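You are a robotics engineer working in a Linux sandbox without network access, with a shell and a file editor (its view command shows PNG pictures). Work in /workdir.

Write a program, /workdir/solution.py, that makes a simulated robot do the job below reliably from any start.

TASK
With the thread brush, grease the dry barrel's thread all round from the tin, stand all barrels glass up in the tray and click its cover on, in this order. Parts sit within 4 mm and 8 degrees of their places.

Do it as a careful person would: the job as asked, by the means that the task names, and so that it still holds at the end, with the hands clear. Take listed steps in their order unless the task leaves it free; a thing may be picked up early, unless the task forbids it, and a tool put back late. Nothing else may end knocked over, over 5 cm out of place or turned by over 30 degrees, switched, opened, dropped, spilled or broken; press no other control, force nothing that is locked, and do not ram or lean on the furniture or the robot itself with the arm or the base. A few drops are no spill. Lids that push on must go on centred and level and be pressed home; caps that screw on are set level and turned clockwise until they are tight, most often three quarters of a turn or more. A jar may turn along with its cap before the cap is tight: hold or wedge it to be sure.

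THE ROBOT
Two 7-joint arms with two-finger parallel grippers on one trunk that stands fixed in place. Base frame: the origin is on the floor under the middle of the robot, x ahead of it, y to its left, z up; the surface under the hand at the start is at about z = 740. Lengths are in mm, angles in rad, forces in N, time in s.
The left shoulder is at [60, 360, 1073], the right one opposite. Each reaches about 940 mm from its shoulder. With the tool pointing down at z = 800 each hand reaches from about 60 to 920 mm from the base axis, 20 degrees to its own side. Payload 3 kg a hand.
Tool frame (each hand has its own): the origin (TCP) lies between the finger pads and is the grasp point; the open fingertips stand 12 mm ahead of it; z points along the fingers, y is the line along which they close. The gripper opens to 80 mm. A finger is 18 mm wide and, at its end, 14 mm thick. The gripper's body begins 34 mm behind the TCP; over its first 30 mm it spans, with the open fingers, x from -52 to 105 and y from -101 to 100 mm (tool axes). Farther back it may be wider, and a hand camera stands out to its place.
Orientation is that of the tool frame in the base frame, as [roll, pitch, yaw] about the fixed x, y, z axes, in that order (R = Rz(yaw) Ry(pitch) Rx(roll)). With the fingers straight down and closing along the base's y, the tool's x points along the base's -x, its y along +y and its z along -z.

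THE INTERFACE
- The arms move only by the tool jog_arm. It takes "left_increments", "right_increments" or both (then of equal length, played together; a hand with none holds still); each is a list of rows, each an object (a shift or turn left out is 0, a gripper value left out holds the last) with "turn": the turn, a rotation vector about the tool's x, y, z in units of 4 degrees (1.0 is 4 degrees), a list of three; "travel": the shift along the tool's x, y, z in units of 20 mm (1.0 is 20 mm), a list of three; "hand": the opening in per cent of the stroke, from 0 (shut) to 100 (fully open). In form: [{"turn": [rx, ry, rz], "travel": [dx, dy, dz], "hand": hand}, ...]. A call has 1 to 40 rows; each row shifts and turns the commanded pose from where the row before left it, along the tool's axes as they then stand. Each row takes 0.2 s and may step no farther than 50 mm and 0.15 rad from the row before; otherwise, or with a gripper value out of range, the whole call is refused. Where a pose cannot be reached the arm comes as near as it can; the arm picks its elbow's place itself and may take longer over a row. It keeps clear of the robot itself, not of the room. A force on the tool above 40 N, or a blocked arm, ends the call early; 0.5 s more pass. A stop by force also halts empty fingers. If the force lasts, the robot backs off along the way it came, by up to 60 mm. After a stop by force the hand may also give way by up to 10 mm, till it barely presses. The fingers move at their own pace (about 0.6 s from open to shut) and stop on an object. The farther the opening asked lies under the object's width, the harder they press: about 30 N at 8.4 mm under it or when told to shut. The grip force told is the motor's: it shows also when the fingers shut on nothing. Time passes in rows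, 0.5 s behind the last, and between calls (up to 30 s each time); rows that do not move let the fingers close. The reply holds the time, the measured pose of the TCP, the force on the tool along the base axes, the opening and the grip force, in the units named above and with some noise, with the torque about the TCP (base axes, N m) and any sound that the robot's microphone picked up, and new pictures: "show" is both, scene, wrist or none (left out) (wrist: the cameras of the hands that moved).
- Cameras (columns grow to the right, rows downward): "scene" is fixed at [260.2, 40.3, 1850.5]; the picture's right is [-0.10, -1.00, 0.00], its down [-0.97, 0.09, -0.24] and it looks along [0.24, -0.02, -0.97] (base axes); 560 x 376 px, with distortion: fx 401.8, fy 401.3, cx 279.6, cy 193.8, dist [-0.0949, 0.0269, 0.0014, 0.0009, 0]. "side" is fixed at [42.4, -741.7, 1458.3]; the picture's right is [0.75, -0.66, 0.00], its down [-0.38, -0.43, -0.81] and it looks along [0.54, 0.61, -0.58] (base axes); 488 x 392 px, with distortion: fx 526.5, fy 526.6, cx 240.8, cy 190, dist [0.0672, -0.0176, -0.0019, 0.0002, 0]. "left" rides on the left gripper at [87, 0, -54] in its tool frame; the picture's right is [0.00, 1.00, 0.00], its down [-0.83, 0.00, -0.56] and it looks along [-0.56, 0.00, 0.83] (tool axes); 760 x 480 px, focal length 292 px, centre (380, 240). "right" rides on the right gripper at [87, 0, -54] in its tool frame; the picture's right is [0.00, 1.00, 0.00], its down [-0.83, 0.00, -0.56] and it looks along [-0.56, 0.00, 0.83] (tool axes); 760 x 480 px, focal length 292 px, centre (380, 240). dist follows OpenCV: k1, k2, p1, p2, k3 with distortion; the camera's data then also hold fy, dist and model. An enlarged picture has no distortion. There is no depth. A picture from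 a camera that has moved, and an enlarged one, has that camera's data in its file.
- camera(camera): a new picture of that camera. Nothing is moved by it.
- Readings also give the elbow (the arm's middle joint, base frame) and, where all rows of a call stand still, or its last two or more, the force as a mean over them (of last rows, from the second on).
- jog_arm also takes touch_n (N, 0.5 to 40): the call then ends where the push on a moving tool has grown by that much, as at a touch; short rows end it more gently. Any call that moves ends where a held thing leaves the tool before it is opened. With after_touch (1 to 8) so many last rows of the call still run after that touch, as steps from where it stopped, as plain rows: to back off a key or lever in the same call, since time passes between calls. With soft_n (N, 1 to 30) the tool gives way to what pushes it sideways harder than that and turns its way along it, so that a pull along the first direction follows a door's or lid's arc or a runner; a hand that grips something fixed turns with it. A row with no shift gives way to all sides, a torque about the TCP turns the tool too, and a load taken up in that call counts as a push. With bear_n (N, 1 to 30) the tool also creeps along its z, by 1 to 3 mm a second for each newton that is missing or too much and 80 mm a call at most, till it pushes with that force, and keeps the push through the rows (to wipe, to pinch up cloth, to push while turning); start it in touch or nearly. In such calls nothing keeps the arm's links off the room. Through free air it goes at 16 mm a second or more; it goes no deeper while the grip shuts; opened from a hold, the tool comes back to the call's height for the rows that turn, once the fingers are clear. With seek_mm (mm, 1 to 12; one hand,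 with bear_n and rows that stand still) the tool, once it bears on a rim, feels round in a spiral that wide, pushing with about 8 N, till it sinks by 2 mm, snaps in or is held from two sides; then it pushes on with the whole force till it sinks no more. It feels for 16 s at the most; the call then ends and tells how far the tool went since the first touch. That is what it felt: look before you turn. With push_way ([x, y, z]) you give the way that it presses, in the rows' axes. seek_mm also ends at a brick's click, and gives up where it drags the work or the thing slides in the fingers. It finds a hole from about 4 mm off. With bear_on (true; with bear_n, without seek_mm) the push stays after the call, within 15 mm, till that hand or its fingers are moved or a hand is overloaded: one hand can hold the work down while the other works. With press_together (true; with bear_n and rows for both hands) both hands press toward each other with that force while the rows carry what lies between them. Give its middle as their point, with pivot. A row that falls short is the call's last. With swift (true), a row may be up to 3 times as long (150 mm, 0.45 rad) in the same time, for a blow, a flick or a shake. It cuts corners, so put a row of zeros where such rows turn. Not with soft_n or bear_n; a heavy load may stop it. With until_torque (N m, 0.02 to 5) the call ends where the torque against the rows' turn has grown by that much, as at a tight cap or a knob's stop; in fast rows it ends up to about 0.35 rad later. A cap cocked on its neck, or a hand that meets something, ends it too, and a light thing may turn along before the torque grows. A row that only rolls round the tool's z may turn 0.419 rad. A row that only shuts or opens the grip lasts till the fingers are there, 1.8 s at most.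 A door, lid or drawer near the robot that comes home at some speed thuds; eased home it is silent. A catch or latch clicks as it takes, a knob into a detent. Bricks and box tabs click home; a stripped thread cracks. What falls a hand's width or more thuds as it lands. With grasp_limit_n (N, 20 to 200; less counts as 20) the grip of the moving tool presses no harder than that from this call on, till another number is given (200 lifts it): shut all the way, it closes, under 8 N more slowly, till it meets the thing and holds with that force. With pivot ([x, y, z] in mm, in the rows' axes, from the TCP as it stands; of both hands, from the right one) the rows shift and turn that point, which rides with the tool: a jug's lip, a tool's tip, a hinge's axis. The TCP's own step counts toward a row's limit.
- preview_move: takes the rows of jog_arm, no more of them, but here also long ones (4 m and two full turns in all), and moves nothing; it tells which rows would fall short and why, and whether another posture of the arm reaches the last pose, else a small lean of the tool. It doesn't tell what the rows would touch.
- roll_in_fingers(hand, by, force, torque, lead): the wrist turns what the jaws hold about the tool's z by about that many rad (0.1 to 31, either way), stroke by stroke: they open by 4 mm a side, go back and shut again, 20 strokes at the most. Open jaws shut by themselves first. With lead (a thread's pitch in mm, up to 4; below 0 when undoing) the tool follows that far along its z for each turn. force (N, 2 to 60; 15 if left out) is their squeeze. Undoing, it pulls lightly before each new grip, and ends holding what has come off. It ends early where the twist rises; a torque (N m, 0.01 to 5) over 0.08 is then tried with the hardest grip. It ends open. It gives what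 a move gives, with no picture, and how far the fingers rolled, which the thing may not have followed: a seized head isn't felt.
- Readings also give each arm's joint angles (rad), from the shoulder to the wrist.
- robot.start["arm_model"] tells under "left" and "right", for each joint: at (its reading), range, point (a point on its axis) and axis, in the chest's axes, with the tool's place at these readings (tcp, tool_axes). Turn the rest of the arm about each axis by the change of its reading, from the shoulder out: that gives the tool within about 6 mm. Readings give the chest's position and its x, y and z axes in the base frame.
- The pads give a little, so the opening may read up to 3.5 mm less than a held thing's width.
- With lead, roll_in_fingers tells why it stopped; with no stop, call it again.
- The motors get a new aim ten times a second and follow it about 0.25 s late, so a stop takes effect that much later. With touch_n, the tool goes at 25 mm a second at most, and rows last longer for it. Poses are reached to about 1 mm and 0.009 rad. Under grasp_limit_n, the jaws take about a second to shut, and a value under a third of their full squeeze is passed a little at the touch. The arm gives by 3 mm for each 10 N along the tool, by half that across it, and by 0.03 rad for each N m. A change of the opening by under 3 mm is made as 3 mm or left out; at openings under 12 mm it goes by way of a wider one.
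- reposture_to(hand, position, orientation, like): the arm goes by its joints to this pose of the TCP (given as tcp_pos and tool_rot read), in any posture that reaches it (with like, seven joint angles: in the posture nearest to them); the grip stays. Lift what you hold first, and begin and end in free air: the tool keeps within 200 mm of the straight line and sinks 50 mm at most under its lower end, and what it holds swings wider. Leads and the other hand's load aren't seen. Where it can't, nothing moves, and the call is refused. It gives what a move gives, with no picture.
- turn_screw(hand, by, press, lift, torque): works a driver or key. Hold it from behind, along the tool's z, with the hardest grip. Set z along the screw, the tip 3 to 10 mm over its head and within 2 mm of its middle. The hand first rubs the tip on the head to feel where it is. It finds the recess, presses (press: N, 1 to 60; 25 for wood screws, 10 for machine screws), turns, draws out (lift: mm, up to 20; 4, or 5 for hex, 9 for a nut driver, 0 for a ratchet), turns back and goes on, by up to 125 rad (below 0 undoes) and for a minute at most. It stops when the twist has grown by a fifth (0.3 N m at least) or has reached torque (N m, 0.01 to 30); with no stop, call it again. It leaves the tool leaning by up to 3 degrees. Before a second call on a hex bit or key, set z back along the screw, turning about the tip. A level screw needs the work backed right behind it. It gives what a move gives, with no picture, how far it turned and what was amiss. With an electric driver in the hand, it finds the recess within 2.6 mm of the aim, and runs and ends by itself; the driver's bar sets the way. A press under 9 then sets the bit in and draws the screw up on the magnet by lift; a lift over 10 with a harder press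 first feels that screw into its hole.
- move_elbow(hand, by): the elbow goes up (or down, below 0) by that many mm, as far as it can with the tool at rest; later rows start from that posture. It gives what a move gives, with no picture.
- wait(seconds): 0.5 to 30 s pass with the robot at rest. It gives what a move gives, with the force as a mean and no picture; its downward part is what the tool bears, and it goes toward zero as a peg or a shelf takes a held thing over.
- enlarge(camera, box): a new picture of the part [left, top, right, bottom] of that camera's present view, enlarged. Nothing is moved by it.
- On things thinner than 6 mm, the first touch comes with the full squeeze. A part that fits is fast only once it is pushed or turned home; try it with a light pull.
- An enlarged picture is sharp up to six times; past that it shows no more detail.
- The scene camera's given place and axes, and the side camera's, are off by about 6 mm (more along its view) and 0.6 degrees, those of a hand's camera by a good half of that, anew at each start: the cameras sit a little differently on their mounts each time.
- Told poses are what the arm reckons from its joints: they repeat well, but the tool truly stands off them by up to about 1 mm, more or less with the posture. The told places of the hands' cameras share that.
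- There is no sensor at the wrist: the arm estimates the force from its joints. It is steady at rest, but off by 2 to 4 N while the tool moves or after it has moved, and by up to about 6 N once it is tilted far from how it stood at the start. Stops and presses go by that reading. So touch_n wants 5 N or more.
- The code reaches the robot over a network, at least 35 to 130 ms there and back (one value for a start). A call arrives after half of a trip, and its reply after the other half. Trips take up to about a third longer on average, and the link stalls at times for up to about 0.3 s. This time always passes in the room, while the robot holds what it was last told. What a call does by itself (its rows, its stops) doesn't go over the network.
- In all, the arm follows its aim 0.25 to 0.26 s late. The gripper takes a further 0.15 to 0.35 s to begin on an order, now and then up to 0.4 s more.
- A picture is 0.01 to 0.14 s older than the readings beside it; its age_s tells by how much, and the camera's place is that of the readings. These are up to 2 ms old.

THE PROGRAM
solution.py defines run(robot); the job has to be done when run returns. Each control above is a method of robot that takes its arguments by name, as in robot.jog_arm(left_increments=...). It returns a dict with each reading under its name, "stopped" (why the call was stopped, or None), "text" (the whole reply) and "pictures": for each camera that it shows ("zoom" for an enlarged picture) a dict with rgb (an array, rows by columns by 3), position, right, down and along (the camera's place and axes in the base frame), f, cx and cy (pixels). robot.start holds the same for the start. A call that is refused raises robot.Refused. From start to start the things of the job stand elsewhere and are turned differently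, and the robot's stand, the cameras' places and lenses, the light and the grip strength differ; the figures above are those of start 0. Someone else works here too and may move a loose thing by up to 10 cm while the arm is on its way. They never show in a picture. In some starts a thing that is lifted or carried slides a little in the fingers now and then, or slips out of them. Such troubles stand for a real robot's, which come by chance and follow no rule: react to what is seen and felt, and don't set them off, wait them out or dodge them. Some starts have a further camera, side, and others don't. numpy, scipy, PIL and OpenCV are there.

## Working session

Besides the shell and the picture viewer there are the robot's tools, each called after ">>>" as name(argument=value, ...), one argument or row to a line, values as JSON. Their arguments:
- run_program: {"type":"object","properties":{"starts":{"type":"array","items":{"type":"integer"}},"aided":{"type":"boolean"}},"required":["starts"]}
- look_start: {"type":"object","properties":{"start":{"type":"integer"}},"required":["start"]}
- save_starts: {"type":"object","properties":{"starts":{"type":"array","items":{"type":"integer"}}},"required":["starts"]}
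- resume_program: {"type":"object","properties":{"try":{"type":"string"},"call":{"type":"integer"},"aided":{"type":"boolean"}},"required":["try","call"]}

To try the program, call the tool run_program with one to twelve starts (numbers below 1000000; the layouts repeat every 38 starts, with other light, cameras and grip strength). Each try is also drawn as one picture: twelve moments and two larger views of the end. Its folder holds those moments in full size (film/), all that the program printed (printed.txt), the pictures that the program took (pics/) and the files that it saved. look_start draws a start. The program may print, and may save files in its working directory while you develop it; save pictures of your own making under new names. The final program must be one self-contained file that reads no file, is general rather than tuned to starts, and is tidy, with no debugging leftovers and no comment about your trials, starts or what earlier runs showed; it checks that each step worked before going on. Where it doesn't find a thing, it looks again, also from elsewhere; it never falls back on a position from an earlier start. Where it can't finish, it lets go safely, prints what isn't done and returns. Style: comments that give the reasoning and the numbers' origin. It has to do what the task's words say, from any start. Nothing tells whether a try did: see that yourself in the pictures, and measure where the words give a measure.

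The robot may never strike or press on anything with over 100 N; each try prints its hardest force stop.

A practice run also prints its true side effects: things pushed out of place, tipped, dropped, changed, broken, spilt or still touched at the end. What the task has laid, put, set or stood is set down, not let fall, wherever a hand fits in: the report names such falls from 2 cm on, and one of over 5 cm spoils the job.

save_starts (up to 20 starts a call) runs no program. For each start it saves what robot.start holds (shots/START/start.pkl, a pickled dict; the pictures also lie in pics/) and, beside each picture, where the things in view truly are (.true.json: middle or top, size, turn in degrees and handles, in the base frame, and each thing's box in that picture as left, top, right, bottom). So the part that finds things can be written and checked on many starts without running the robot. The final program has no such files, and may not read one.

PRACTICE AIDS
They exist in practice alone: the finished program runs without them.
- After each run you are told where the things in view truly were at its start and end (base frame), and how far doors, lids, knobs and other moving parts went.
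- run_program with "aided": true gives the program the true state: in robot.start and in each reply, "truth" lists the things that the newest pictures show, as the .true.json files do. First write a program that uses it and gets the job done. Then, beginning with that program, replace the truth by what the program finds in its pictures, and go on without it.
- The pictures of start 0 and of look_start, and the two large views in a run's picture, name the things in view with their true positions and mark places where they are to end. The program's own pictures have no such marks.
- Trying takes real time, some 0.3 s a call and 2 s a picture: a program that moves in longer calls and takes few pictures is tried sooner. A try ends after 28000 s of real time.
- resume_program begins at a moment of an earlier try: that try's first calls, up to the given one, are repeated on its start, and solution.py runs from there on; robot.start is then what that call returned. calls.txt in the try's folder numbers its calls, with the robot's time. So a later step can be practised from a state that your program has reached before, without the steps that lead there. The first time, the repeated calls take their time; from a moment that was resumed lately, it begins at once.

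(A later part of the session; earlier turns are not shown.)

```bash
cd /workdir; cat src/50_find.py
```

```text
# --------------------------------------------------------------------------
# Finding things: a rough search in the maps from above, then a fit of the outline
# --------------------------------------------------------------------------
class Outline:
    """Edges found in a picture along the expected outline of a convex thing."""

    def __init__(self, view, points, kind, reach_mm):
        u = view.pixels(points)
        self.view = view
        self.scale = view.f / np.linalg.norm(points.mean(0) - view.told_place)
        corners = cv2.convexHull(u.astype(np.float32), returnPoints=False)[:, 0]
        loop = np.r_[corners, corners[0]]
        run = np.r_[0, np.cumsum(np.linalg.norm(np.diff(u[loop], axis=0), axis=1))]
        at = np.linspace(0, run[-1], int(np.clip(run[-1] / 3, 16, 90)), endpoint=False)
        leg = np.searchsorted(run, at, side='right') - 1
        first, second = loop[leg], loop[leg + 1]
        share = ((at - run[leg]) / np.diff(run)[leg])[:, None]
        middle = view.pixels(points[first] * (1 - share) + points[second] * share)
        normal = unit((u[second] - u[first])[:, ::-1] * [1, -1])
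        normal *= np.sign(np.sum((middle - u.mean(0)) * normal, 1, keepdims=True))

        # The edge is where the map falls most steeply going outward, over a span that outlasts blur.
        span = max(1.5, view.f / 400)
        steps = np.arange(-1, 1.001, 0.05) * max(reach_mm * self.scale, 2.0)
        along = middle[:, None] + steps[:, None] * normal[:, None]
        fall = view.read(kind, along - span * normal[:, None]) - view.read(kind, along + span * normal[:, None])
        seen = ~np.isnan(fall).any(1)
        fall = np.nan_to_num(fall)
        best = fall.argmax(1)
        peak = fall.max(1)
        near = np.abs(steps - steps[best][:, None]) <= span + steps[1] - steps[0]
        weight = np.maximum(fall - 0.7 * peak[:, None], 0) * near + 1e-9
        offset = np.sum(weight * steps, 1) / weight.sum(1)
        good = seen & (peak > 0.25) & (best > 0) & (best < len(steps) - 1)
        self.count, self.seen = len(at), seen.sum()
        self.first, self.second, self.share, self.normal = first[good], second[good], share[good], normal[good]
        self.found = (middle + offset[:, None] * normal)[good]

    def misses(self, points):
        """How many pixels the found edges lie outside this outline."""
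        u = self.view.pixels(points[self.first] * (1 - self.share) + points[self.second] * self.share)
        return np.sum((self.found - u) * self.normal, 1)


def fit(outlines_of, start, slack, kind='thing', reaches=(6, 3, 1.5)):
    """Adjust numbers so that outlines lie on the edges; outlines_of(numbers) lists (view, points).

    slack is how far each number may plausibly be from its start. One more unknown takes up what
    blur and sharpening add to every outline. Also returns the share of the outline confirmed."""
    start, slack = np.r_[start, 0.0], np.r_[slack, 0.3]
    x = start.copy()
    for reach in reaches:
        found = [Outline(view, points, kind, reach) for view, points in outlines_of(x[:-1])]

        def misses(x):
            return np.concatenate([o.misses(points) - x[-1] for o, (_, points) in zip(found, outlines_of(x[:-1]))])
        tolerance = np.concatenate([np.full(len(o.found), max(0.4, o.scale * reach / 8)) for o in found])

        def cost(x):
            r = misses(x) / tolerance
            return np.r_[np.sign(r) * np.sqrt(np.log1p(r * r)), (x - start) / slack]
        x = least_squares(cost, x, x_scale=slack, max_nfev=12).x
    close = np.concatenate([np.full(len(o.found), max(1.0, 0.7 * o.scale)) for o in found])
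    whole = max(sum(o.seen for o in found), 0.5 * sum(o.count for o in found))
    return x[:-1], np.sum(np.abs(misses(x)) < close) / whole


class Thing:
    """A thing that lies flat: place is the middle of its underside."""

    def __init__(self, shape, place, yaw=0.0, kind='thing'):
        self.shape, self.place, self.yaw, self.kind = shape, np.array(place, float), yaw, kind

    def at(self, points):
        return placed(np.atleast_2d(points), self.place, self.yaw)

    def own(self, points):
        """Points of the room in the thing's own frame."""
        d = np.asarray(points) - self.place
        c, s = np.cos(self.yaw), np.sin(self.yaw)
        return np.stack([c * d[..., 0] + s * d[..., 1], c * d[..., 1] - s * d[..., 0], d[..., 2]], -1)

    def distance(self, points, half=None, height=None):
        """Distance of points from the box round the thing, below 0 inside it."""
        half = self.shape[:, :2].max(0) if half is None else half
        d = self.own(points)
        d = np.concatenate([np.abs(d[..., :2]) - half, d[..., 2:] - (height or self.shape[:, 2].max())], -1)
        return np.linalg.norm(np.maximum(d, 0), axis=-1) + np.minimum(d.max(-1), 0)

    def points(self):
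        return self.at(self.shape)

    def varied(self, x):
        return Thing(self.shape, self.place + [x[0], x[1], 0], self.yaw + x[2], self.kind)

    def refine(self, views):
        """Fit place and yaw; they are kept only if half the outline is confirmed."""
        x, confirmed = fit(lambda x: [(view, self.varied(x).points()) for view in views], [0, 0, 0], [8, 8, 0.1],
                           self.kind, (10, 5, 3, 1.5))
        if confirmed > 0.5:
            self.place, self.yaw = self.place + [x[0], x[1], 0], self.yaw + x[2]
        return confirmed > 0.5


def frame_of(axis):
    """Axes whose third is the given one."""
    x = unit(np.cross([0.31, 0.57, 0.76], axis))
    return np.stack([x, np.cross(axis, x), axis], -1)


class Barrel:
    """place is the middle; axis points from the foot to the glass."""

    def __init__(self, place, axis):
        self.place, self.axis = np.array(place, float), np.array(axis, float)
        self.dry = self.staged = False

    @property
    def upright(self):
        return self.axis[2] > 0.9

    def points(self):
        return BARREL @ frame_of(self.axis).T + self.place

    def distance(self, points):
        d = points - self.place
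        along = d @ self.axis
        d = np.stack([np.linalg.norm(d - along[..., None] * self.axis, axis=-1) - BARREL_RADIUS,
                      np.abs(along) - BARREL_HEIGHT / 2], -1)
        return np.linalg.norm(np.maximum(d, 0), axis=-1) + np.minimum(d.max(-1), 0)

    def varied(self, x):
        return Barrel(self.place + [x[0], x[1], 0], placed(self.axis[None], np.zeros(3), x[2])[0])

    def refine(self, views):
        """Fit the place if enough of the outline stands out; returns whether a barrel is there."""
        x, confirmed = fit(lambda x: [(view, self.varied(x).points()) for view in views], [0, 0, 0], [5, 5, 0.2])
        new = self.varied(x)
        before, after = (barrel_likeness(views, barrel.place, barrel.axis) for barrel in (self, new))
        if confirmed > 0.55 or confirmed > 0.1 and after > max(0.45, before - 0.1):
            self.place, self.axis = new.place, new.axis
            return True
        return before > 0.45


def side_points(view, place, axis, heights, angles=(-0.7, 0, 0.7)):
    """Points on the side of barrels that faces the camera, and how squarely it is seen."""
    sight = unit(view.told_place - place)
    facing = sight - axis * np.sum(sight * axis, -1, keepdims=True)
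    front = unit(facing)
    across = np.cross(axis, front)
    points = [place + h * axis + BARREL_RADIUS * (front * np.cos(a) + across * np.sin(a))
              for h in heights for a in angles]
    return np.array(points), np.linalg.norm(facing, axis=-1), front, across


def greasiness(views, place, axis):
    """How yellow the thread is: a greased one is tan, a dry one black."""
    total = weight = 1e-9
    for view in views:
        points, square, _, _ = side_points(view, place, axis, (-9, -6, -3))
        value = mean(view.sample('yellow', points))
        if not np.isnan(value):
            w = ramp(square, 0.35, 0.6) / np.sum((view.told_place - place) ** 2)
            total, weight = total + 1e5 * w * value, weight + 1e5 * w
    return total / weight


def thinnest_coat(views, foot):
    """How yellow the barest patch of the thread is in side views, at the height that suits it best."""
    def barest(lift):
        patches = [side_points(view, foot, UP, lift + row + np.arange(5), angle + np.linspace(-0.15, 0.15, 5))[0]
                   for view in views for row in (7.5, 14.5) for angle in (-0.48, -0.16, 0.16, 0.48)]
        return min(mean(views[i // 8].sample('yellow', patch), 0, 0.0) for i, patch in enumerate(patches))
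    return max(barest(lift) for lift in range(-9, 5))


def barrel_likeness(views, place, axis, explained=None):
    """0 to 1 for barrels in these poses: filled outline, dark collar, glass, free ground all round."""
    scores, weights = [], []
    for i, view in enumerate(views):
        def seen(kind, points, otherwise=np.nan):
            return mean(view.sample(kind, np.array(points), explained and explained[i]), 0, otherwise)
        collar, square, front, across = side_points(view, place, axis, (7, 13))
        thread = side_points(view, place, axis, (-10, -3))[0]
        sight = unit(view.told_place - place)
        end_on = np.sum(sight * axis, -1)
        face = [place + 18 * axis + 5.5 * d for d in (front, -front, across, -across)]
        lengthwise = np.cross(across, sight)
        lengthwise = lengthwise * (18 * square + BARREL_RADIUS * np.abs(end_on) + 5)[..., None]
        around = [place + h * axis + s * 17 * across for h in (-11, 0, 11) for s in (-1, 1)]
        around += [place + s * lengthwise + t * 4 * across for s in (-1, 1) for t in (-1, 1)]
        inside = view.sample('thing', np.array([*collar, *thread, *face]), explained and explained[i])
        dark = 1 - ramp(square, 0.2, 0.5) * (1 - seen('dark', collar, 0.5))
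        glass = ramp(seen('glass', face, 0.3), 0.1, 0.6)
        # A dark background is forgiven as far as glass or a greased thread tell a barrel from it.
        telling = np.maximum(glass * ramp(end_on, 0.2, 0.5), seen('yellow', thread, 0) * ramp(square, 0.3, 0.6))
        free = 1 - 0.7 * seen('dark', around, 0.5) - 0.3 * seen('thing', around, 0.5) + 0.3 * telling
        glass = 1 - ramp(end_on, 0.2, 0.5) * (1 - glass)
        scores.append(mean(inside) ** 2 * (0.2 + 0.8 * dark) * (0.2 + 0.8 * glass) * ramp(free, 0.3, 0.9))
        nearness = 300 / np.linalg.norm(view.told_place - place, axis=-1)
        weights.append(np.mean(~np.isnan(inside), 0) ** 2 * nearness ** 2)
    return np.nansum(np.multiply(scores, weights), 0) / (np.sum(weights, 0) + 0.02)


def cells(mask):
    return GRID[mask]


def smoothed(image, size_mm):
    return cv2.blur(np.nan_to_num(image).astype(np.float32), (int(size_mm / CELL) | 1,) * 2)


def find_mat(views):
    """The mat as a Thing, or None."""
    mask = (mean(from_above(views, 'mat', MAT), 0, 0.0) > 0.6).astype(np.uint8)
    count, labels, stats, _ = cv2.connectedComponentsWithStats(mask)
    if count < 2 or stats[1:, 4].max() * CELL ** 2 < 40000:
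        return None
    points = cells(labels == 1 + stats[1:, 4].argmax())[:, :2].astype(np.float32)
    middle, size, angle = cv2.minAreaRect(points)
    return Thing(rounded(size[0] + CELL, size[1] + CELL, 0.1, 12), (*middle, BENCH), np.radians(angle))


def footprints(views, mat):
    """Where the ground is covered in every view: things stand there, rather than just hide it."""
    ground = GRID + (ground_under(mat, GRID) + 1)[..., None] * UP
    return np.nan_to_num(np.fmin.reduce([view.sample('thing', ground) for view in views]), nan=0.4)


def search(shape, kind, mat, inside, outside, yaws=np.arange(0, np.pi, 0.07)):
    """Places for a flat thing, the likeliest first: one map high within its outline, the other round it."""
    inside, outside = (image[::2, ::2].astype(np.float32) for image in (inside, outside))
    half = int(np.linalg.norm(shape[:, :2], axis=1).max() / (2 * CELL)) + 6
    scores = []
    for yaw in yaws:
        kernel = np.zeros((2 * half + 1,) * 2, np.uint8)
        corners = placed(shape, np.zeros(3), yaw)[:, 1::-1] / (2 * CELL) + half
        cv2.fillConvexPoly(kernel, cv2.convexHull(np.round(corners).astype(np.int32)), 1)
        border = cv2.dilate(kernel, np.ones((9, 9))) - cv2.dilate(kernel, np.ones((3, 3)))
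        scores.append(cv2.filter2D(inside, -1, kernel / kernel.sum(), borderType=cv2.BORDER_CONSTANT)
                      * cv2.filter2D(outside, -1, border / border.sum(), borderType=cv2.BORDER_CONSTANT))
    scores, spots = np.array(scores), GRID[::2, ::2]
    for _ in range(6):
        k, i, j = np.unravel_index(scores.argmax(), scores.shape)
        if scores[k, i, j] > 0.3:
            yield Thing(shape, spots[i, j] + UP * ground_under(mat, spots[i, j]), yaws[k], kind)
        scores[:, apart(spots, spots[i, j]) < 50] = 0


def tray_places(views, mat):
    dark, thing = (mean(from_above(views, kind, MAT + TRAY_HEIGHT), 0, 0.4) for kind in ('dark', 'thing'))
    return search(TRAY, 'thing', mat, dark, 1 - thing)


def tin_places(views, mat):
    pale = mean(from_above(views, 'pale', MAT + GREASE_LEVEL), 0, 0.4)
    return search(TIN, 'pale', mat, pale, 1 - pale, [0.0])


def cover_places(views, mat):
    covered = ramp(footprints(views, mat), 0.1, 0.4)
    return search(COVER, 'film', mat, covered * (1 - mean(from_above(views, 'dark', MAT), 0, 0.4)), 1 - covered)


def first_confirmed(candidates, views):
    return next((thing for thing in candidates if thing.refine(views)), None)


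def ground_under(mat, place):
    flat = np.asarray(place) * [1, 1, 0]
    return np.where(mat.distance(flat) < 4, MAT, BENCH)


def find_barrels(views, mat, taken, count):
    """Up to so many barrels, standing or lying, outside the cells marked as taken; the best first."""
    ground = ground_under(mat, GRID)
    filled = mean([view.sample('thing', GRID + (ground + 14)[..., None] * UP) for view in views])
    open_cells = (smoothed(filled, 10) > 0.7) & ~taken
    spots, floor = cells(open_cells), ground[open_cells]
    coarse = np.all(spots[:, :2] % (2 * CELL) == 0, axis=1)
    places = [spots + (floor + 18)[:, None] * UP]
    axis = [np.tile(UP, (len(spots), 1))]
    for angle in np.arange(16) * np.pi / 8:
        places.append((spots + (floor + BARREL_RADIUS)[:, None] * UP)[coarse])
        axis.append(np.tile(heading(angle), (coarse.sum(), 1)))
    places, axis = np.vstack(places), np.vstack(axis)

    # What one barrel explains in the pictures is no evidence for another.
    explained = [np.zeros(view.shape, np.uint8) for view in views]
    barrels = []
    while len(places) and len(barrels) < count:
        score = barrel_likeness(views, places, axis, explained) * (0.88 + 0.12 * axis[:, 2])
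        best = score.argmax()
        if score[best] < 0.55:
            break
        barrel = Barrel(places[best], axis[best])
        if not barrel.upright:
            barrel = max(barrel, Barrel(barrel.place, -barrel.axis), key=lambda b: greasiness(views, b.place, b.axis))
        barrel.refine(views)
        barrels.append(barrel)
        for view, mask in zip(views, explained):
            view.paint(mask, barrel.points(), 1.5)
        keep = (score > 0.4) & (apart(places, barrel.place) > 22)
        places, axis = places[keep], axis[keep]
    return barrels


def glass_in_pockets(views, tray):
    """For each pocket, how much of a glass shows where a seated barrel's top would be."""
    face = np.vstack([ring(3, BARREL_HEIGHT, 6), ring(7, BARREL_HEIGHT, 12)])
    seen = np.array([mean(view.sample('glass', tray.at(POCKETS)[:, None] + face), 1) for view in views])
    return np.ma.median(np.ma.masked_invalid(seen), 0).filled(0)


def calibrate(arm, views, things):
    """Find how this hand's camera sits on its mount from how things shift between its views."""
    def outlines_of(x):
        arm.mount_error = x[:6]
        shapes = [thing.varied(change).points() for thing, change in zip(things, x[6:].reshape(-1, 3))]
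        return [(view, points) for view in views if view.arm is arm for points in shapes]
    slack = np.r_[3, 3, 5, 0.4, 0.4, 0.4, np.tile([4, 4, 0.05], len(things))]
    x, confirmed = fit(outlines_of, np.r_[arm.mount_error, np.zeros(3 * len(things))], slack, reaches=(9, 6, 3, 1.5))
    arm.mount_error = x[:6]
    return confirmed




class Backdrop:
    """The leaflet and whatever else stands behind the mat. The leaflet leans back by 27 degrees."""

    def __init__(self, views, mat, others):
        behind = (GRID[..., 0] > mat.place[0]) & (mat.distance(GRID) > 0)
        for thing in others:
            behind &= thing.distance(GRID) > 15
        solid = ((footprints(views, mat) > 0.5) & behind).astype(np.uint8)
        # Whatever is no wider than a barrel does not belong to it.
        solid = np.maximum.accumulate(cv2.morphologyEx(solid, cv2.MORPH_OPEN, np.ones((7, 23))), 0)
        self.gaps = cv2.distanceTransform(1 - solid, cv2.DIST_L2, 5).clip(0, 500) * CELL - 3

    def distance(self, points):
        foot = points[..., :2] - np.maximum(points[..., 2:] - BENCH, 0) * [np.tan(0.44), 0]
        index = np.moveaxis((foot - GRID[0, 0, :2]) / CELL, -1, 0)
        return map_coordinates(self.gaps, index, order=1, mode='nearest') * np.cos(0.44)


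def find_brush(views, heights=(MAT + REST_HEIGHT, MAT + 4, BENCH + 4)):
    """The brush, its x toward the tuft, or None. It is found by the red 57 mm of its handle."""
    found = []
    for z in heights:
        red = mean(from_above(views, 'red', z), 0, 0.0)
        count, labels, stats, _ = cv2.connectedComponentsWithStats((red > 0.25).astype(np.uint8))
        for k in np.flatnonzero(stats[1:, 4] > 30) + 1:
            spots, weights = cells(labels == k), red[labels == k]
            spread, ways = np.linalg.eigh(np.cov(spots[:, :2].T, aweights=weights))
            width, length = np.sqrt(12 * spread)
            if 40 < length < 70 and width < 15:
                middle = np.average(spots, 0, weights) + z * UP
                found.append((weights.mean(), tuple(middle), np.arctan2(ways[1, 1], ways[0, 1])))
    if not found:
        return None
    _, middle, yaw = max(found)
    butt = lattice(np.arange(-115, -97, 3), [0], [0])
    yaw = max(yaw, yaw + np.pi, key=lambda a: mean([mean(v.sample('thing', placed(butt, middle, a))) for v in views]))
    return Thing(BRUSH, middle - RED_MIDDLE * heading(yaw), wrap(yaw))


def find_brush_line(views, grip, tip):
    """Where a held brush truly runs, as its points at the grip and at the tip; None if it is not seen.

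    A pattern of the red handle and the yellow tuft, each with a clear border, is slid over the pictures."""
    way = unit(tip - grip)
    side = unit(np.cross(way, UP))
    frame = np.array([way, side, np.cross(side, way)])
    parts = []
    for kind, first, last in (('red', -112, -61), ('yellow', -19, 0)):
        back, across, _ = lattice(np.arange(first - 5, last + 7, 2.0), np.arange(-7.5, 8), [0]).T
        inside = (back > first) & (back < last) & (np.abs(across) < 4)
        keep = (back > first) | (kind == 'yellow')
        parts.append((kind, back[keep, None], across[keep, None], inside[keep]))

    def line(x):
        return grip + x[..., 3:] * frame[2], tip + x[..., :3] @ frame

    def match(x):
        start, end = (point[..., None, :] for point in line(x))
        total = 0
        for view in views:
            flat = unit(np.cross(end - start, end - view.told_place))
            for kind, back, across, inside in parts:
                seen = view.sample(kind, end + back * unit(end - start) + across * flat)
                total += mean(seen[..., inside], -1, 0.0) - mean(seen[..., ~inside], -1, 0.0)
        return total / (2 * len(views))
    tries = np.c_[lattice(np.arange(-15, 16, 5), np.arange(-6, 7, 3), np.arange(-60, 61, 2.5)), np.zeros(7 * 5 * 49)]
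    x = tries[match(tries).argmax()]
    best = minimize(lambda x: 1e-3 * x[3] ** 2 - match(x), x, method='Nelder-Mead',
                    options={'initial_simplex': np.vstack([x, x + 2 * np.eye(4)]), 'xatol': 0.1, 'fatol': 0.01})
    print('   tuft', best.x.round(1), round(-best.fun, 2))
    return np.array(line(best.x)) if -best.fun > 0.35 else None
```

```bash
cd /workdir; cat src/60_scene.py src/dev_log.py; cat rep.py t_util.py data.py
```

```text
# --------------------------------------------------------------------------
# What is where, and which hand takes it how
# --------------------------------------------------------------------------
# Things are carried low: at HOVER a held barrel's foot is 15 mm over the tallest thing, a seated barrel.
HOVER = MAT + 90
TIPS_OVER_FOOT = 23.0  # keeps the fingers 3 mm above the thread and 5 mm above the tray
TAKING, LEAVING = 37, 32  # openings round a barrel; neighbours stand 45 mm apart
PAD = np.array([0.0, 0.0, 4.0])  # the middle of the finger pads
NO_WAY = 100.0

Load = namedtuple('Load', 'thing points back_to width')
Plan = namedtuple('Plan', 'cost arm take put result')


class Scene:
    def __init__(self, views, arms, brush_home):
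        self.mat = find_mat(views)
        self.tray = self.mat and next(tray_places(views, self.mat), None)
        if self.tray is None:
            raise Trouble('the tray is not to be seen')
        for arm in arms:
            calibrate(arm, views, [self.tray])
        self.tray.refine(views)
        self.mat = find_mat(views)
        self.filled = glass_in_pockets(views, self.tray) > 0.4
        taken = (self.tray.distance(GRID) < 8) | (self.mat.distance(GRID) > 150)
        taken |= Backdrop(views, self.mat, [self.tray]).distance(GRID) < 4
        taken |= GRID[..., 0] < self.mat.points()[:, 0].min() - 35  # the bench's front edge
        self.barrels = find_barrels(views, self.mat, taken, np.sum(~self.filled))
        for arm in arms:
            calibrate(arm, views, [self.tray] + [barrel for barrel in self.barrels if barrel.upright])
        if not self.tray.refine(views):
            raise Trouble('the tray is not to be seen')
        for barrel in self.barrels:
            barrel.refine(views)
        self.tin = first_confirmed(tin_places(views, self.mat), views)
        covers = list(cover_places(views, self.mat))
        self.cover = first_confirmed(covers, views) or next(iter(covers), None)
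        self.brush = find_brush(views)
        for name in ('tin', 'cover', 'brush'):
            if getattr(self, name) is None:
                raise Trouble(f'the {name} is not to be seen')
        self.brush_home = brush_home or self.brush
        self.rest = Thing(lattice([-75, 65], [-16, 16], [8]), self.brush_home.place, self.brush_home.yaw)
        self.backdrop = Backdrop(views, self.mat, [self.tray, self.cover])
        bare = np.nan_to_num(np.fmax.reduce(from_above(views, 'mat', MAT))) > 0.7
        self.bare = cv2.distanceTransform(bare.astype(np.uint8), cv2.DIST_L2, 5) * CELL

    def seated(self, pocket):
        return Barrel(self.tray.at(POCKETS[pocket])[0] + UP * BARREL_HEIGHT / 2, UP)

    def things(self):
        seated = [self.seated(pocket) for pocket in np.flatnonzero(self.filled)]
        return [self.tray, self.tin, self.cover, self.brush, self.rest, *self.barrels, *seated]

    def gaps(self, points, leave_out=()):
        """For each obstacle, its distance from each set of points. Heights are known best, so count double."""
        gaps = [self.backdrop.distance(points).min(-1)]
        heights = points[..., 2].min(0)
        low = points[:, heights < max(HOVER - 25, heights.min() + 1)]
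        gaps.append(2 * np.minimum(self.mat.distance(low), low[..., 2] - BENCH).min(-1))
        return np.array(gaps + [thing.distance(low).min(-1) for thing in self.things()
                                if thing not in leave_out and apart(points[:, 0], thing.place).min() < 260])

    def cost(self, arm, qs, opening, leave_out=()):
        """Near 0 for poses with room all round and well within reach; about 1 for 3 mm of room."""
        ease = np.minimum(arm.ease(qs), arm.ease(at_height(qs, HOVER)))
        cost = np.full(len(qs), NO_WAY)
        fair = ease > -0.6
        if fair.any():
            gaps = self.gaps(to_room(qs[fair], hand_points(opening)), leave_out)
            cost[fair] = np.exp(-3 * ease[fair]) + 4 * np.exp(-gaps.clip(0) / 2.5).sum(0) + NO_WAY * (gaps.min(0) < 1.5)
        return cost + 0.5 * np.abs(qs[:, 4]) + 0.04 * np.abs(qs[:, 3] - arm.bearing(qs) + 0.5 * arm.sign)

    def route(self, arm, start, goal, load=None):
        """The way between two raised poses: straight if that is easy, else drawn in to turn."""
        def drawn_in(q, radius):
            out = q[:2] - arm.shoulder[:2]
            return pose((*(arm.shoulder[:2] + out * min(1, radius / np.linalg.norm(out))), q[2]), q[3])

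        def merit(way):
            qs = np.array(path_through([start, *way], 40, 0.2))
            points = hand_points(TAKING) if load is None else np.vstack([hand_points(TAKING), load.points])
            return min(arm.ease(qs).min(), self.backdrop.distance(to_room(qs, points)).min() / 25, 0.5)
        ways = [[goal]] + [[drawn_in(start, r), drawn_in(goal, r), goal] for r in (740, 660, 580, 500)]
        merits = [merit(way) - 0.02 * i for i, way in enumerate(ways)]
        return ways[int(np.argmax(merits))]

    def spots(self, leave_out, count=8):
        """Bare places on the mat to set a barrel down, roomy ones that both hands reach first."""
        places = GRID[::5, ::5][self.bare[::5, ::5] > 24] + MAT * UP
        room = np.min([thing.distance(places) for thing in self.things() if thing is not leave_out], 0)
        merit = np.minimum(room, 70) - apart(places, (580, 0)) / 6 - 1000 * (room < 30)
        spots = []
        while len(spots) < count and len(merit) and merit.max() > -500:
            spots.append(places[merit.argmax()])
            merit[apart(places, spots[-1]) < 45] = -1000
        return spots

    def work_place(self):
        """Where the left hand holds the barrel for brushing: out of the right hand's way to brush and tin,
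        and over bare mat, where a barrel that slips does no harm."""
        nearest = np.array([540, max(60, self.brush_home.place[1] + 230, self.tin.place[1] + 250), MAT + 108])
        off = GRID - nearest
        merit = np.minimum(self.bare, 40) - apart(GRID, nearest) / 10
        merit[(np.abs(off[..., 0]) > 100) | (off[..., 1] < 0) | (off[..., 1] > 150)] = -NO_WAY
        return GRID.reshape(-1, 3)[merit.argmax()] + nearest[2] * UP

    def grips(self, arm, barrel, leans):
        """For each lean, the best poses to take the barrel, by its collar if there is room, as (cost, pose)."""
        for lean in leans:
            if barrel.upright:
                sets = [(arm.yaws(barrel.place), barrel.place, 0)]
                z = barrel.place[2] - BARREL_HEIGHT / 2 + TIPS_OVER_FOOT + tip_depth(lean)
            else:
                along = np.arctan2(barrel.axis[1], barrel.axis[0])
                sets = [(along + np.pi * np.arange(k - 2, 3, 2), barrel.place + off * barrel.axis, (10 - off) / 10)
                        for k in (0, 1) for off in (10, 4, -2)]
                z = barrel.place[2] - BARREL_RADIUS + 2.5 + tip_depth(lean)
            for yaws, place, extra in sets:
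                qs = at_height(pose_for(place, PAD, yaws, lean), z)
                cost = self.cost(arm, qs, TAKING, [barrel])
                if cost.min() < NO_WAY:
                    yield cost.min() + extra, qs[cost.argmin()]

    def deliveries(self, arm, barrel, take, results, cost=0.0):
        """Plans to leave a barrel, so taken, as one of the results, given as (barrel, extra cost)."""
        middle, axis = to_tool(take, barrel.place), barrel.axis @ axes(take)
        for result, extra in results:
            if result.upright:
                yaws, lean = arm.yaws(result.place), np.arctan2(-axis[0], -axis[2])
            else:
                turn = np.arctan2(np.cross(barrel.axis, result.axis)[2], barrel.axis @ result.axis)
                yaws, lean = take[3] + turn + 2 * np.pi * np.arange(-1, 2), take[4]
            if abs(lean) < 1.15:
                qs = pose_for(result.place, middle, yaws, lean)
                there = self.cost(arm, qs, LEAVING, [barrel])
                if there.min() < NO_WAY:
                    yield Plan(cost + there.min() + extra, arm, take, qs[there.argmin()], result)

    def carries(self, arms, barrel, results, step):
        """Such plans for both hands, leaning in steps of so many degrees."""
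        return [plan for arm in arms for cost, take in self.grips(arm, barrel, np.radians(np.arange(-50, 50, step)))
                for plan in self.deliveries(arm, barrel, take, results, cost)]

    def stands(self, barrel):
        return [(Barrel(spot + UP * BARREL_HEIGHT / 2, UP), 3 + 0.1 * i) for i, spot in enumerate(self.spots(barrel))]

    def pockets(self, arms):
        """The empty pockets as results: far ones first, and last those that overhang the mat."""
        empty = [self.seated(pocket) for pocket in np.flatnonzero(~self.filled)]
        if self.tray.place[2] == MAT:
            empty = [b for b in empty if self.mat.distance(b.place * [1, 1, 0]) < 0] or empty
        far = np.array([min(apart(b.place, arm.shoulder) for arm in arms) for b in empty])
        return list(zip(empty, (far.max() - far) / 100))

    def stagings(self, arms, barrel):
        """Plans that make the barrel handier: stand it near the middle, or else lay it so that this can be done."""
        plans = self.carries(arms, barrel, self.stands(barrel), 5)
        if not barrel.upright and min([NO_WAY] + [plan.cost for plan in plans]) > 9:
            lying = [Barrel(spot + UP * BARREL_RADIUS, heading(angle))
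                     for spot in self.spots(barrel) for angle in np.arange(8) * np.pi / 4]
            lying = sorted([(laid, 5 + self.standing_cost(arms, laid)) for laid in lying], key=lambda entry: entry[1])
            plans += self.carries(arms, barrel, lying[:6], 5)
        return plans

    def standing_cost(self, arms, barrel):
        """To stand a barrel up the hand turns by 90 degrees, so it must take it leaning toward the foot."""
        return min([NO_WAY] + [cost for arm in arms for cost, take in self.grips(arm, barrel, (0.52, -0.87))
                               if axes(take)[:, 2] @ barrel.axis < 0])

    def seatings(self, arms, barrel):
        return self.carries(arms, barrel, self.pockets(arms), 10) if barrel.upright else []

    def cover_plans(self, arm):
        """Plans to take the cover across its ridge, as near the middle as reach allows, and set it on the tray."""
        for lean in np.radians(np.arange(-40, 40, 5)):
            for off in (0, -10, 10, -20, 20):
                yaws = self.cover.yaw + np.pi * np.arange(-2, 3)
                takes = pose_for(self.cover.at([off, 0, 0])[0], PAD, yaws, lean)
                takes = at_height(takes, self.cover.place[2] + COVER[:, 2].max() + 2 + tip_depth(lean))
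                for cost, take in zip(self.cost(arm, takes, TAKING, [self.cover]), takes):
                    if cost < NO_WAY:
                        yaws = self.tray.yaw + np.pi * np.arange(-2, 3)
                        puts = pose_for(self.tray.place + COVER_HOME * UP, to_tool(take, self.cover.place), yaws, lean)
                        there = self.cost(arm, puts, TAKING, self.things())
                        if there.min() < NO_WAY:
                            yield Plan(cost + there.min() + abs(off) / 10 + abs(lean), arm, take, puts[there.argmin()], None)

import json,sys,traceback
_run=run
class Spy:
    def __init__(s,robot): s.r=robot; s.start=robot.start; s.Refused=robot.Refused; s.n=0; s.log=[]; s.T=list(robot.start.get('truth',[])); s.t=0
    def __getattr__(s,k):
        f=getattr(s.r,k)
        def g(**a):
            r=f(**a); s.n+=1; s.t=r.get('t',s.t)
            if k=='jog_arm':
                note=[l for l in r['text'].split('\n') if 'heard' in l or 'out of reach' in l]
                if note or r['stopped']: print('  #',s.n,stack(),r['stopped'],note)
            s.last=r
            return r
        return g
def stack(): return '>'.join(f.name for f in traceback.extract_stack() if f.name in Job.__dict__ and f.name!='work')
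def looker(_look):
  def look(self,*a):
    v=_look(self,*a); s=self.robot; job=s.job
    s.log.append(dict(tag=stack(),n=s.n,hand=self.name,truth=s.last.get('truth',[]),pos=v.told_place.tolist(),q=v.q.tolist(),w=self.width(),mount=self.mount_error.tolist(),
        qs={a.name:a.measured().tolist() for a in job.arms},loads={a.name:a.load and a.load.points.tolist() for a in job.arms},filled=job.scene and job.scene.filled.tolist()))
    json.dump(dict(log=s.log,things=[]),open('log.json','w'))
    if self.load:
        mid=to_room(v.q,self.load.points).mean(0) ; T=s.last.get('truth',[])
        T=[t for t in T if ('barrel' if isinstance(self.load.thing,Barrel) else 'brush' if self.load.width<10 else 'cover') in t['name']]
        if T:
            t=min(T,key=lambda t:np.linalg.norm(mid-t['centre'])); exp=mid+(UP*-4.33*0 if 0 else 0)
            if isinstance(self.load.thing,Barrel): P=to_room(v.q,self.load.points); exp=(P[:24].mean(0)+P[48:].mean(0))/2
            print('   held',s.n,t['name'][:9],((t['centre']-exp)@axes(v.q)).round(1),'tilt',t['tilt'])
    return v
  return look
Arm.look=looker(Arm.look); Arm.look_closely=looker(Arm.look_closely)
_init=Job.__init__
def init(self,robot): _init(self,robot); robot.job=self
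Job.__init__=init
_ff=Job.first_feasible
def ff(self,plans):
    plans=sorted(plans,key=lambda p:p.cost); p=_ff(self,plans); print('plan',self.robot.n,'t',round(self.robot.t),stack().split('>')[0],[i for i,x in enumerate(plans) if x is p][0],p.arm.name,round(p.cost,1),p.take[:5].round(1).tolist(),p.put[:5].round(1).tolist()); return p
Job.first_feasible=ff
_lower=Job.lower
def lower(self,arm,q): h=_lower(self,arm,q); print('   lower',round(h,1),arm.reading('wrist_force')); return h
Job.lower=lower
_go=Arm.go
def go(self,*a,**k):
    ok=_go(self,*a,**k); e=self.measured()-(a[-1] if a else self.q)
    with open('drift.txt','a') as f: print(self.robot.n,self.name[0],stack().split('>')[-1],e[:3].round(1),(e[3:]*1000).round(),self.reading('wrist_force'),self.width(),file=f)
    return ok
Arm.go=go
def run(robot):
    import contextlib
    with open('out.txt','w',buffering=1) as f, contextlib.redirect_stdout(f): _run(Spy(robot))
import sys,glob,re,os,json
import numpy as np
for d in sorted(glob.glob(f'runs/{sys.argv[1]}_*'),key=lambda d:int(d.split('start')[1])):
    if not os.path.exists(d+'/out.txt'): print(d,'no out'); continue
    L=open(d+'/out.txt').read().split('\n'); g=lambda k:[l.split(k)[1].strip() for l in L if l.strip().startswith(k)]
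    print('==',d[5:],'cream',[round(float(x),2) for x in g('cream')],'coat',[round(float(x),2) for x in g('coat')],'tuft',min([float(x.split()[-1]) for x in g('tuft')] or [0]),'low',' '.join(x.split()[0] for x in g('lower')))
    for l in L:
        if l.startswith('   held'):
            v=np.array(re.search(r'\[(.*)\]',l)[1].split(),float)
            if np.abs(v).max()>(3 if 'cover' not in l else 9): print(l[:90])
        elif l.startswith('  #'):
            if 'as much as was asked' not in l or 'heard' in l or 'lower' not in l: print(re.sub(r'; the commanded pose[^\[]*| \(the readings[^)]*\)|the force on the tool ','',l)[:210])
        elif l.startswith('plan'):
            w=l.split()
            if w[5]!='0' or float(w[7])>3: print(l[:130])
        elif l and not l.startswith('   '): print(l[:200])
from data import *
import subprocess,time
subprocess.run('cat src/[0-9]*.py > core.py',shell=True)
exec(open('core.py').read())
class FakeArm:
    def __init__(s,name): s.name=name; s.mount_error=np.zeros(6); s.w=80; s.load=None
    def measured(s): return s.q
    def width(s): return s.w
def views_of(run):
    S,T=shots(run); A={h:FakeArm(h) for h in('left','right')}; V=[]
    for s in S:
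        a=A[s['hand']]; a.q=np.array(s['q']); v=View(s,a); v.tag=s['tag']; v.s=s; V.append(v)
    return V,T,A
def gray(m,sc=1.):
    m=np.nan_to_num(m,nan=.5); im=Image.fromarray((np.clip(m,0,1)*255).astype(np.uint8)[::-1,::-1]).convert('RGB')
    return im.resize((int(im.size[0]*sc),int(im.size[1]*sc)),Image.LANCZOS)
def job_views(run,want):
    S,T=shots(run); V=[]
    for s in S:
        if want(s):
            a=FakeArm(s['hand']); a.q=np.array(s['q']); a.w=s['w']; a.mount_error=np.array(s['mount']); L=s['loads'][s['hand']]
            a.load=L and Load(None,np.array(L),None,None); v=View(s,a); v.s=s; V.append(v)
    return V
import json,glob,numpy as np
from PIL import Image
np.set_printoptions(suppress=True,precision=2,linewidth=170)
def load(f):
    d=json.load(open(f.replace('.png','.json'))); d['rgb']=np.array(Image.open(f).convert('RGB')); d['file']=f; return d
def runs(): return sorted(glob.glob('runs/017_start*')+glob.glob('runs/018_start*'))
def shots(run):
    L=json.load(open(run+'/log.json')); fs=[f for f in sorted(glob.glob(run+'/pics/*.png')) if '/000_' not in f]
    out=[]
    for l in L['log']:
        for f in fs:
            if np.allclose(json.load(open(f.replace('.png','.json')))['position'],l['pos'],atol=.06): fs.remove(f); d=load(f); d.update(l); out.append(d); break
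    return out,L['things']
def proj(c,P):
    d=np.array(P,float)-c['position']; z=d@c['along']
    return np.stack([c['cx']+c['f']*(d@c['right'])/z, c['cy']+c['f']*(d@c['down'])/z],-1)
def crop(c,P,half,size=120):
    u=proj(c,P); w=half*c['f']/((np.array(P)-c['position'])@c['along'])
    return Image.fromarray(c['rgb']).crop([int(round(x)) for x in (u[0]-w,u[1]-w,u[0]+w,u[1]+w)]).resize((size,size),Image.BICUBIC)
def grid(ims,cols,out='view/a.png'):
    w,h=ims[0].size; S=Image.new('RGB',(w*cols,h*((len(ims)+cols-1)//cols)))
    for i,im in enumerate(ims): S.paste(im,((i%cols)*w,(i//cols)*h))
    S.save(out)
```

```bash
cd /workdir; ls runs/024_start43; sed -n 255,300p runs/024_start43/calls.txt | cut -c1-250; tail -60 runs/024_start43/out.txt | cut -c1-250; tail -20 runs/024_start43/drift.txt; ls runs/024_start43/pics | sed -n 55,80p
```

```text
calls.txt
drift.txt
film
film.png
log.json
out.txt
pics
printed.txt
solution.py
255 538.1 s jog_arm
256 540.1 s jog_arm
257 540.2 s camera
258 541.0 s jog_arm
259 542.8 s jog_arm
260 545.3 s jog_arm
261 547.1 s jog_arm
262 548.5 s jog_arm
263 548.8 s preview_move
264 552.1 s jog_arm
265 552.2 s camera
266 555.6 s jog_arm
267 555.7 s camera
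268 557.6 s jog_arm
269 560.0 s jog_arm
270 562.0 s jog_arm
271 563.9 s jog_arm
272 567.3 s jog_arm
273 567.4 s camera
274 569.2 s jog_arm
275 571.7 s jog_arm
276 575.8 s jog_arm
277 578.9 s jog_arm
278 582.3 s jog_arm
279 584.1 s jog_arm
280 585.9 s jog_arm
281 586.6 s jog_arm
282 590.4 s jog_arm
283 591.8 s jog_arm
284 595.3 s jog_arm
285 595.4 s camera
286 598.0 s jog_arm
287 598.1 s camera
288 601.3 s jog_arm
289 601.4 s camera
290 604.4 s jog_arm
291 604.4 s camera
292 609.8 s jog_arm
293 613.2 s jog_arm
294 613.2 s camera
295 616.5 s jog_arm
296 616.5 s camera
297 619.5 s jog_arm
298 619.6 s camera
299 625.0 s jog_arm
300 625.1 s camera
   held 43 thread br [1.8 0.4 0.3] tilt 23
   held 49 dry barre [-0.7  0.1  0.1] tilt 1
   held 51 dry barre [-0.2  0.4  0.2] tilt 0
   tuft [-0.7  0.   0.5 -2.2] 0.78
   cream 0.8312844435373943
   held 63 thread br [ 1.5 -0.1 -0. ] tilt 22
   held 69 dry barre [ 0.1  0.  -0. ] tilt 0
   held 71 dry barre [ 0.2  0.6 -0.2] tilt 0
   tuft [0.6 0.  2.7 0.1] 0.78
   cream 0.8341981305016412
   lower -1.3 [-0.5  1.8  3.1]
   coat 0.8222257995605469
plan 100 t 230 grease 0 left 0.7 [585.9, 93.8, 787.0, -1.3, 0.0] [765.5, 52.3, 791.0, -1.0, 0.0]
   held 102 dry barre [-0.1  0.3  0.5] tilt 0
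   lower 0.1 [0.1 0.7 3. ]
plan 108 t 243 seat_next 0 left 0.7 [544.5, 192.0, 788.4, -0.9, -0.2] [804.8, 73.1, 792.4, -3.0, -0.2]
   held 116 finished  [ 0.2  0.2 -0.3] tilt 1
   lower -0.3 [-1.7  0.4  4.6]
plan 122 t 267 seat_next 0 left 0.7 [546.6, 280.8, 788.4, -2.3, 0.2] [782.7, 112.5, 792.4, -0.9, 0.2]
   held 130 finished  [-0.7  0.2  0.8] tilt 1
   lower 0.3 [-0.1  1.4  4.8]
plan 138 t 298 seat_next 0 right 0.5 [581.5, 142.8, 787.0, 1.3, 0.0] [727.5, 28.4, 791.0, 0.9, 0.0]
   held 146 finished  [ 1.  -0.5 -0.6] tilt 0
   lower 0.0 [-1.2  1.2  4.5]
plan 154 t 328 seat_next 0 left 0.6 [708.9, 304.6, 787.0, -0.6, 0.0] [743.6, 90.8, 791.0, -0.3, 0.0]
   held 162 finished  [-0.1  0.3 -0.2] tilt 0
   lower 0.0 [0.4 0.8 4.3]
plan 170 t 356 seat_next 0 right 0.6 [799.2, -115.2, 787.0, 0.9, 0.0] [688.7, 6.5, 791.0, 0.9, 0.0]
   held 178 finished  [-0.   0.5  0.1] tilt 0
   lower -0.5 [ 0.4 -1.6  3.4]
plan 186 t 385 seat_next 0 left 0.6 [815.6, 309.8, 787.0, -0.6, 0.0] [704.2, 67.7, 791.0, -0.3, 0.0]
Starting over from a fresh look: a barrel is not where it was
plan 209 t 430 seat_next 0 left 0.6 [761.8, 302.2, 787.0, -0.6, 0.0] [704.3, 68.8, 791.0, -0.3, 0.0]
   held 217 finished  [-1.1  0.7 -0.3] tilt 0
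   lower -0.1 [-0.9 -1.4  3.5]
plan 223 t 459 seat_next 0 left 8.4 [900.0, 195.5, 757.4, -3.1, -0.5] [570.0, 178.0, 769.4, -1.6, -0.5]
   lower -0.2 [-0.6 -0.7  1.8]
plan 235 t 489 seat_next 0 left 4.5 [570.0, 182.3, 769.5, -1.6, 0.6] [595.6, 126.7, 782.3, -2.5, -1.0]
   lower -0.2 [-0.5 -0.3  4.4]
plan 249 t 525 seat_next 0 right 0.6 [600.0, 130.0, 787.0, 1.3, 0.0] [665.2, 45.6, 791.0, 1.3, 0.0]
   held 257 finished  [ 2.2 -0.5 -0.1] tilt 0
   lower -0.2 [1.  1.1 3.7]
plan 263 t 548 close_tray 0 right 1.0 [853.0, -295.6, 784.8, -0.1, 0.2] [734.2, 61.0, 812.3, 0.5, 0.2]
   held 273 small cle [-2.2  0.4 -9.6] tilt 1
  # 275 close_tray>lower>lower stopped in row 10 (right hand): the force on the tool changed by as much as was asked; the commanded pose now lies on the row's line, as far along as the tool got []
   lower 5.3 [-0.4  0.5  1.5]
  # 276 close_tray stopped in row 17 (right hand): the force on the tool changed by as much as was asked; the commanded pose now lies on the row's line, as far along as the tool got []
Starting over from a fresh look: the cover did not click
  # 279 clear_hands>put_back>lower>lower stopped in row 7 (right hand): the force on the tool changed by as much as was asked; the commanded pose now lies on the row's line, as far along as the tool got []
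   lower 43.0 [-0.3  0.  -0.9]
Starting over from a fresh look: the tray is not to be seen
Starting over from a fresh look: the tray is not to be seen
Starting over from a fresh look: the tray is not to be seen
Starting over from a fresh look: the tray is not to be seen
Starting over from a fresh look: the tray is not to be seen
Starting over from a fresh look: the tray is not to be seen
Starting over from a fresh look: the tray is not to be seen
Starting over from a fresh look: the tray is not to be seen
Starting over from a fresh look: the tray is not to be seen
Starting over from a fresh look: the tray is not to be seen
428 l survey [-0.1  0.1 -0.1] [-2.  2. -2.] [0.4 0.7 0. ] 80.0
430 l survey [ 0.1  0.7 -1. ] [-2. -0. -2.] [-0.2 -0.1  1.4] 80.0
432 l survey [0.4 0.3 0. ] [-1. -0.  1.] [-1.5 -0.2  0.8] 80.0
434 l survey [-0.3  0.   0.2] [5. 5. 3.] [ 1.1 -0.2  0.6] 80.0
436 l survey [-0.1 -0.2  0.2] [-2. -0. -2.] [-0.7 -0.1  0.2] 80.0
437 r survey [-1.4 -0.3  0.2] [ 1. -0. -4.] [-1.4  0.5  0.8] 80.0
439 r survey [ 0.5 -0.7  1. ] [ 1.  5. -1.] [-0.8  1.4 -0.5] 80.0
441 r survey [-0.2 -0.2 -0.6] [-2. -0.  4.] [-1.1 -0.3  1.1] 80.0
443 r survey [ 0.5  0.2 -0.5] [ 7. -0.  5.] [-0.3  0.2  0. ] 80.0
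445 r survey [ 0.5  0.1 -0.6] [-0. -1. -2.] [-0.3  0.6 -0.6] 80.0
446 l survey [ 0.4 -0.7 -0.7] [ 1. -0.  1.] [-1.2 -1.   0.5] 80.0
448 l survey [ 0.8  0.2 -0.7] [ 1. -2. -2.] [-1.  -0.4  0.2] 80.0
450 l survey [-0.1 -0.6 -0.4] [2. 2. 4.] [-1.2  0.3  1.6] 80.0
452 l survey [ 0.   0.  -1.2] [ 0.  5. -1.] [-0.9 -0.1  0.5] 80.0
454 l survey [ 0.4 -0.5  0.8] [-0. -4. -1.] [-0.5  0.1  1. ] 80.0
455 r survey [-0.5  0.2 -0.4] [-0. -3. -4.] [-1.5 -0.6  0.1] 80.0
457 r survey [ 0.  -0.5 -0.3] [ 1.  5. -0.] [-1.2  0.6  0.7] 80.0
459 r survey [-0.8  0.6 -0.1] [ 3. -5.  2.] [-0.7  0.2  0.9] 80.0
461 r survey [-0.6  0.1  0. ] [2. 2. 4.] [-0.9  1.5  0.5] 80.0
463 r survey [-0.3  1.   0.7] [-5.  2.  4.] [-0.3  0.9  0.2] 80.0
129_left.json
129_left.png
138_left.json
138_left.png
144_left.json
144_left.png
153_left.json
153_left.png
160_left.json
160_left.png
171_right.json
171_right.png
178_right.json
178_right.png
189_left.json
189_left.png
195_left.json
195_left.png
206_right.json
206_right.png
213_right.json
213_right.png
224_left.json
224_left.png
228_left.json
228_left.png
```

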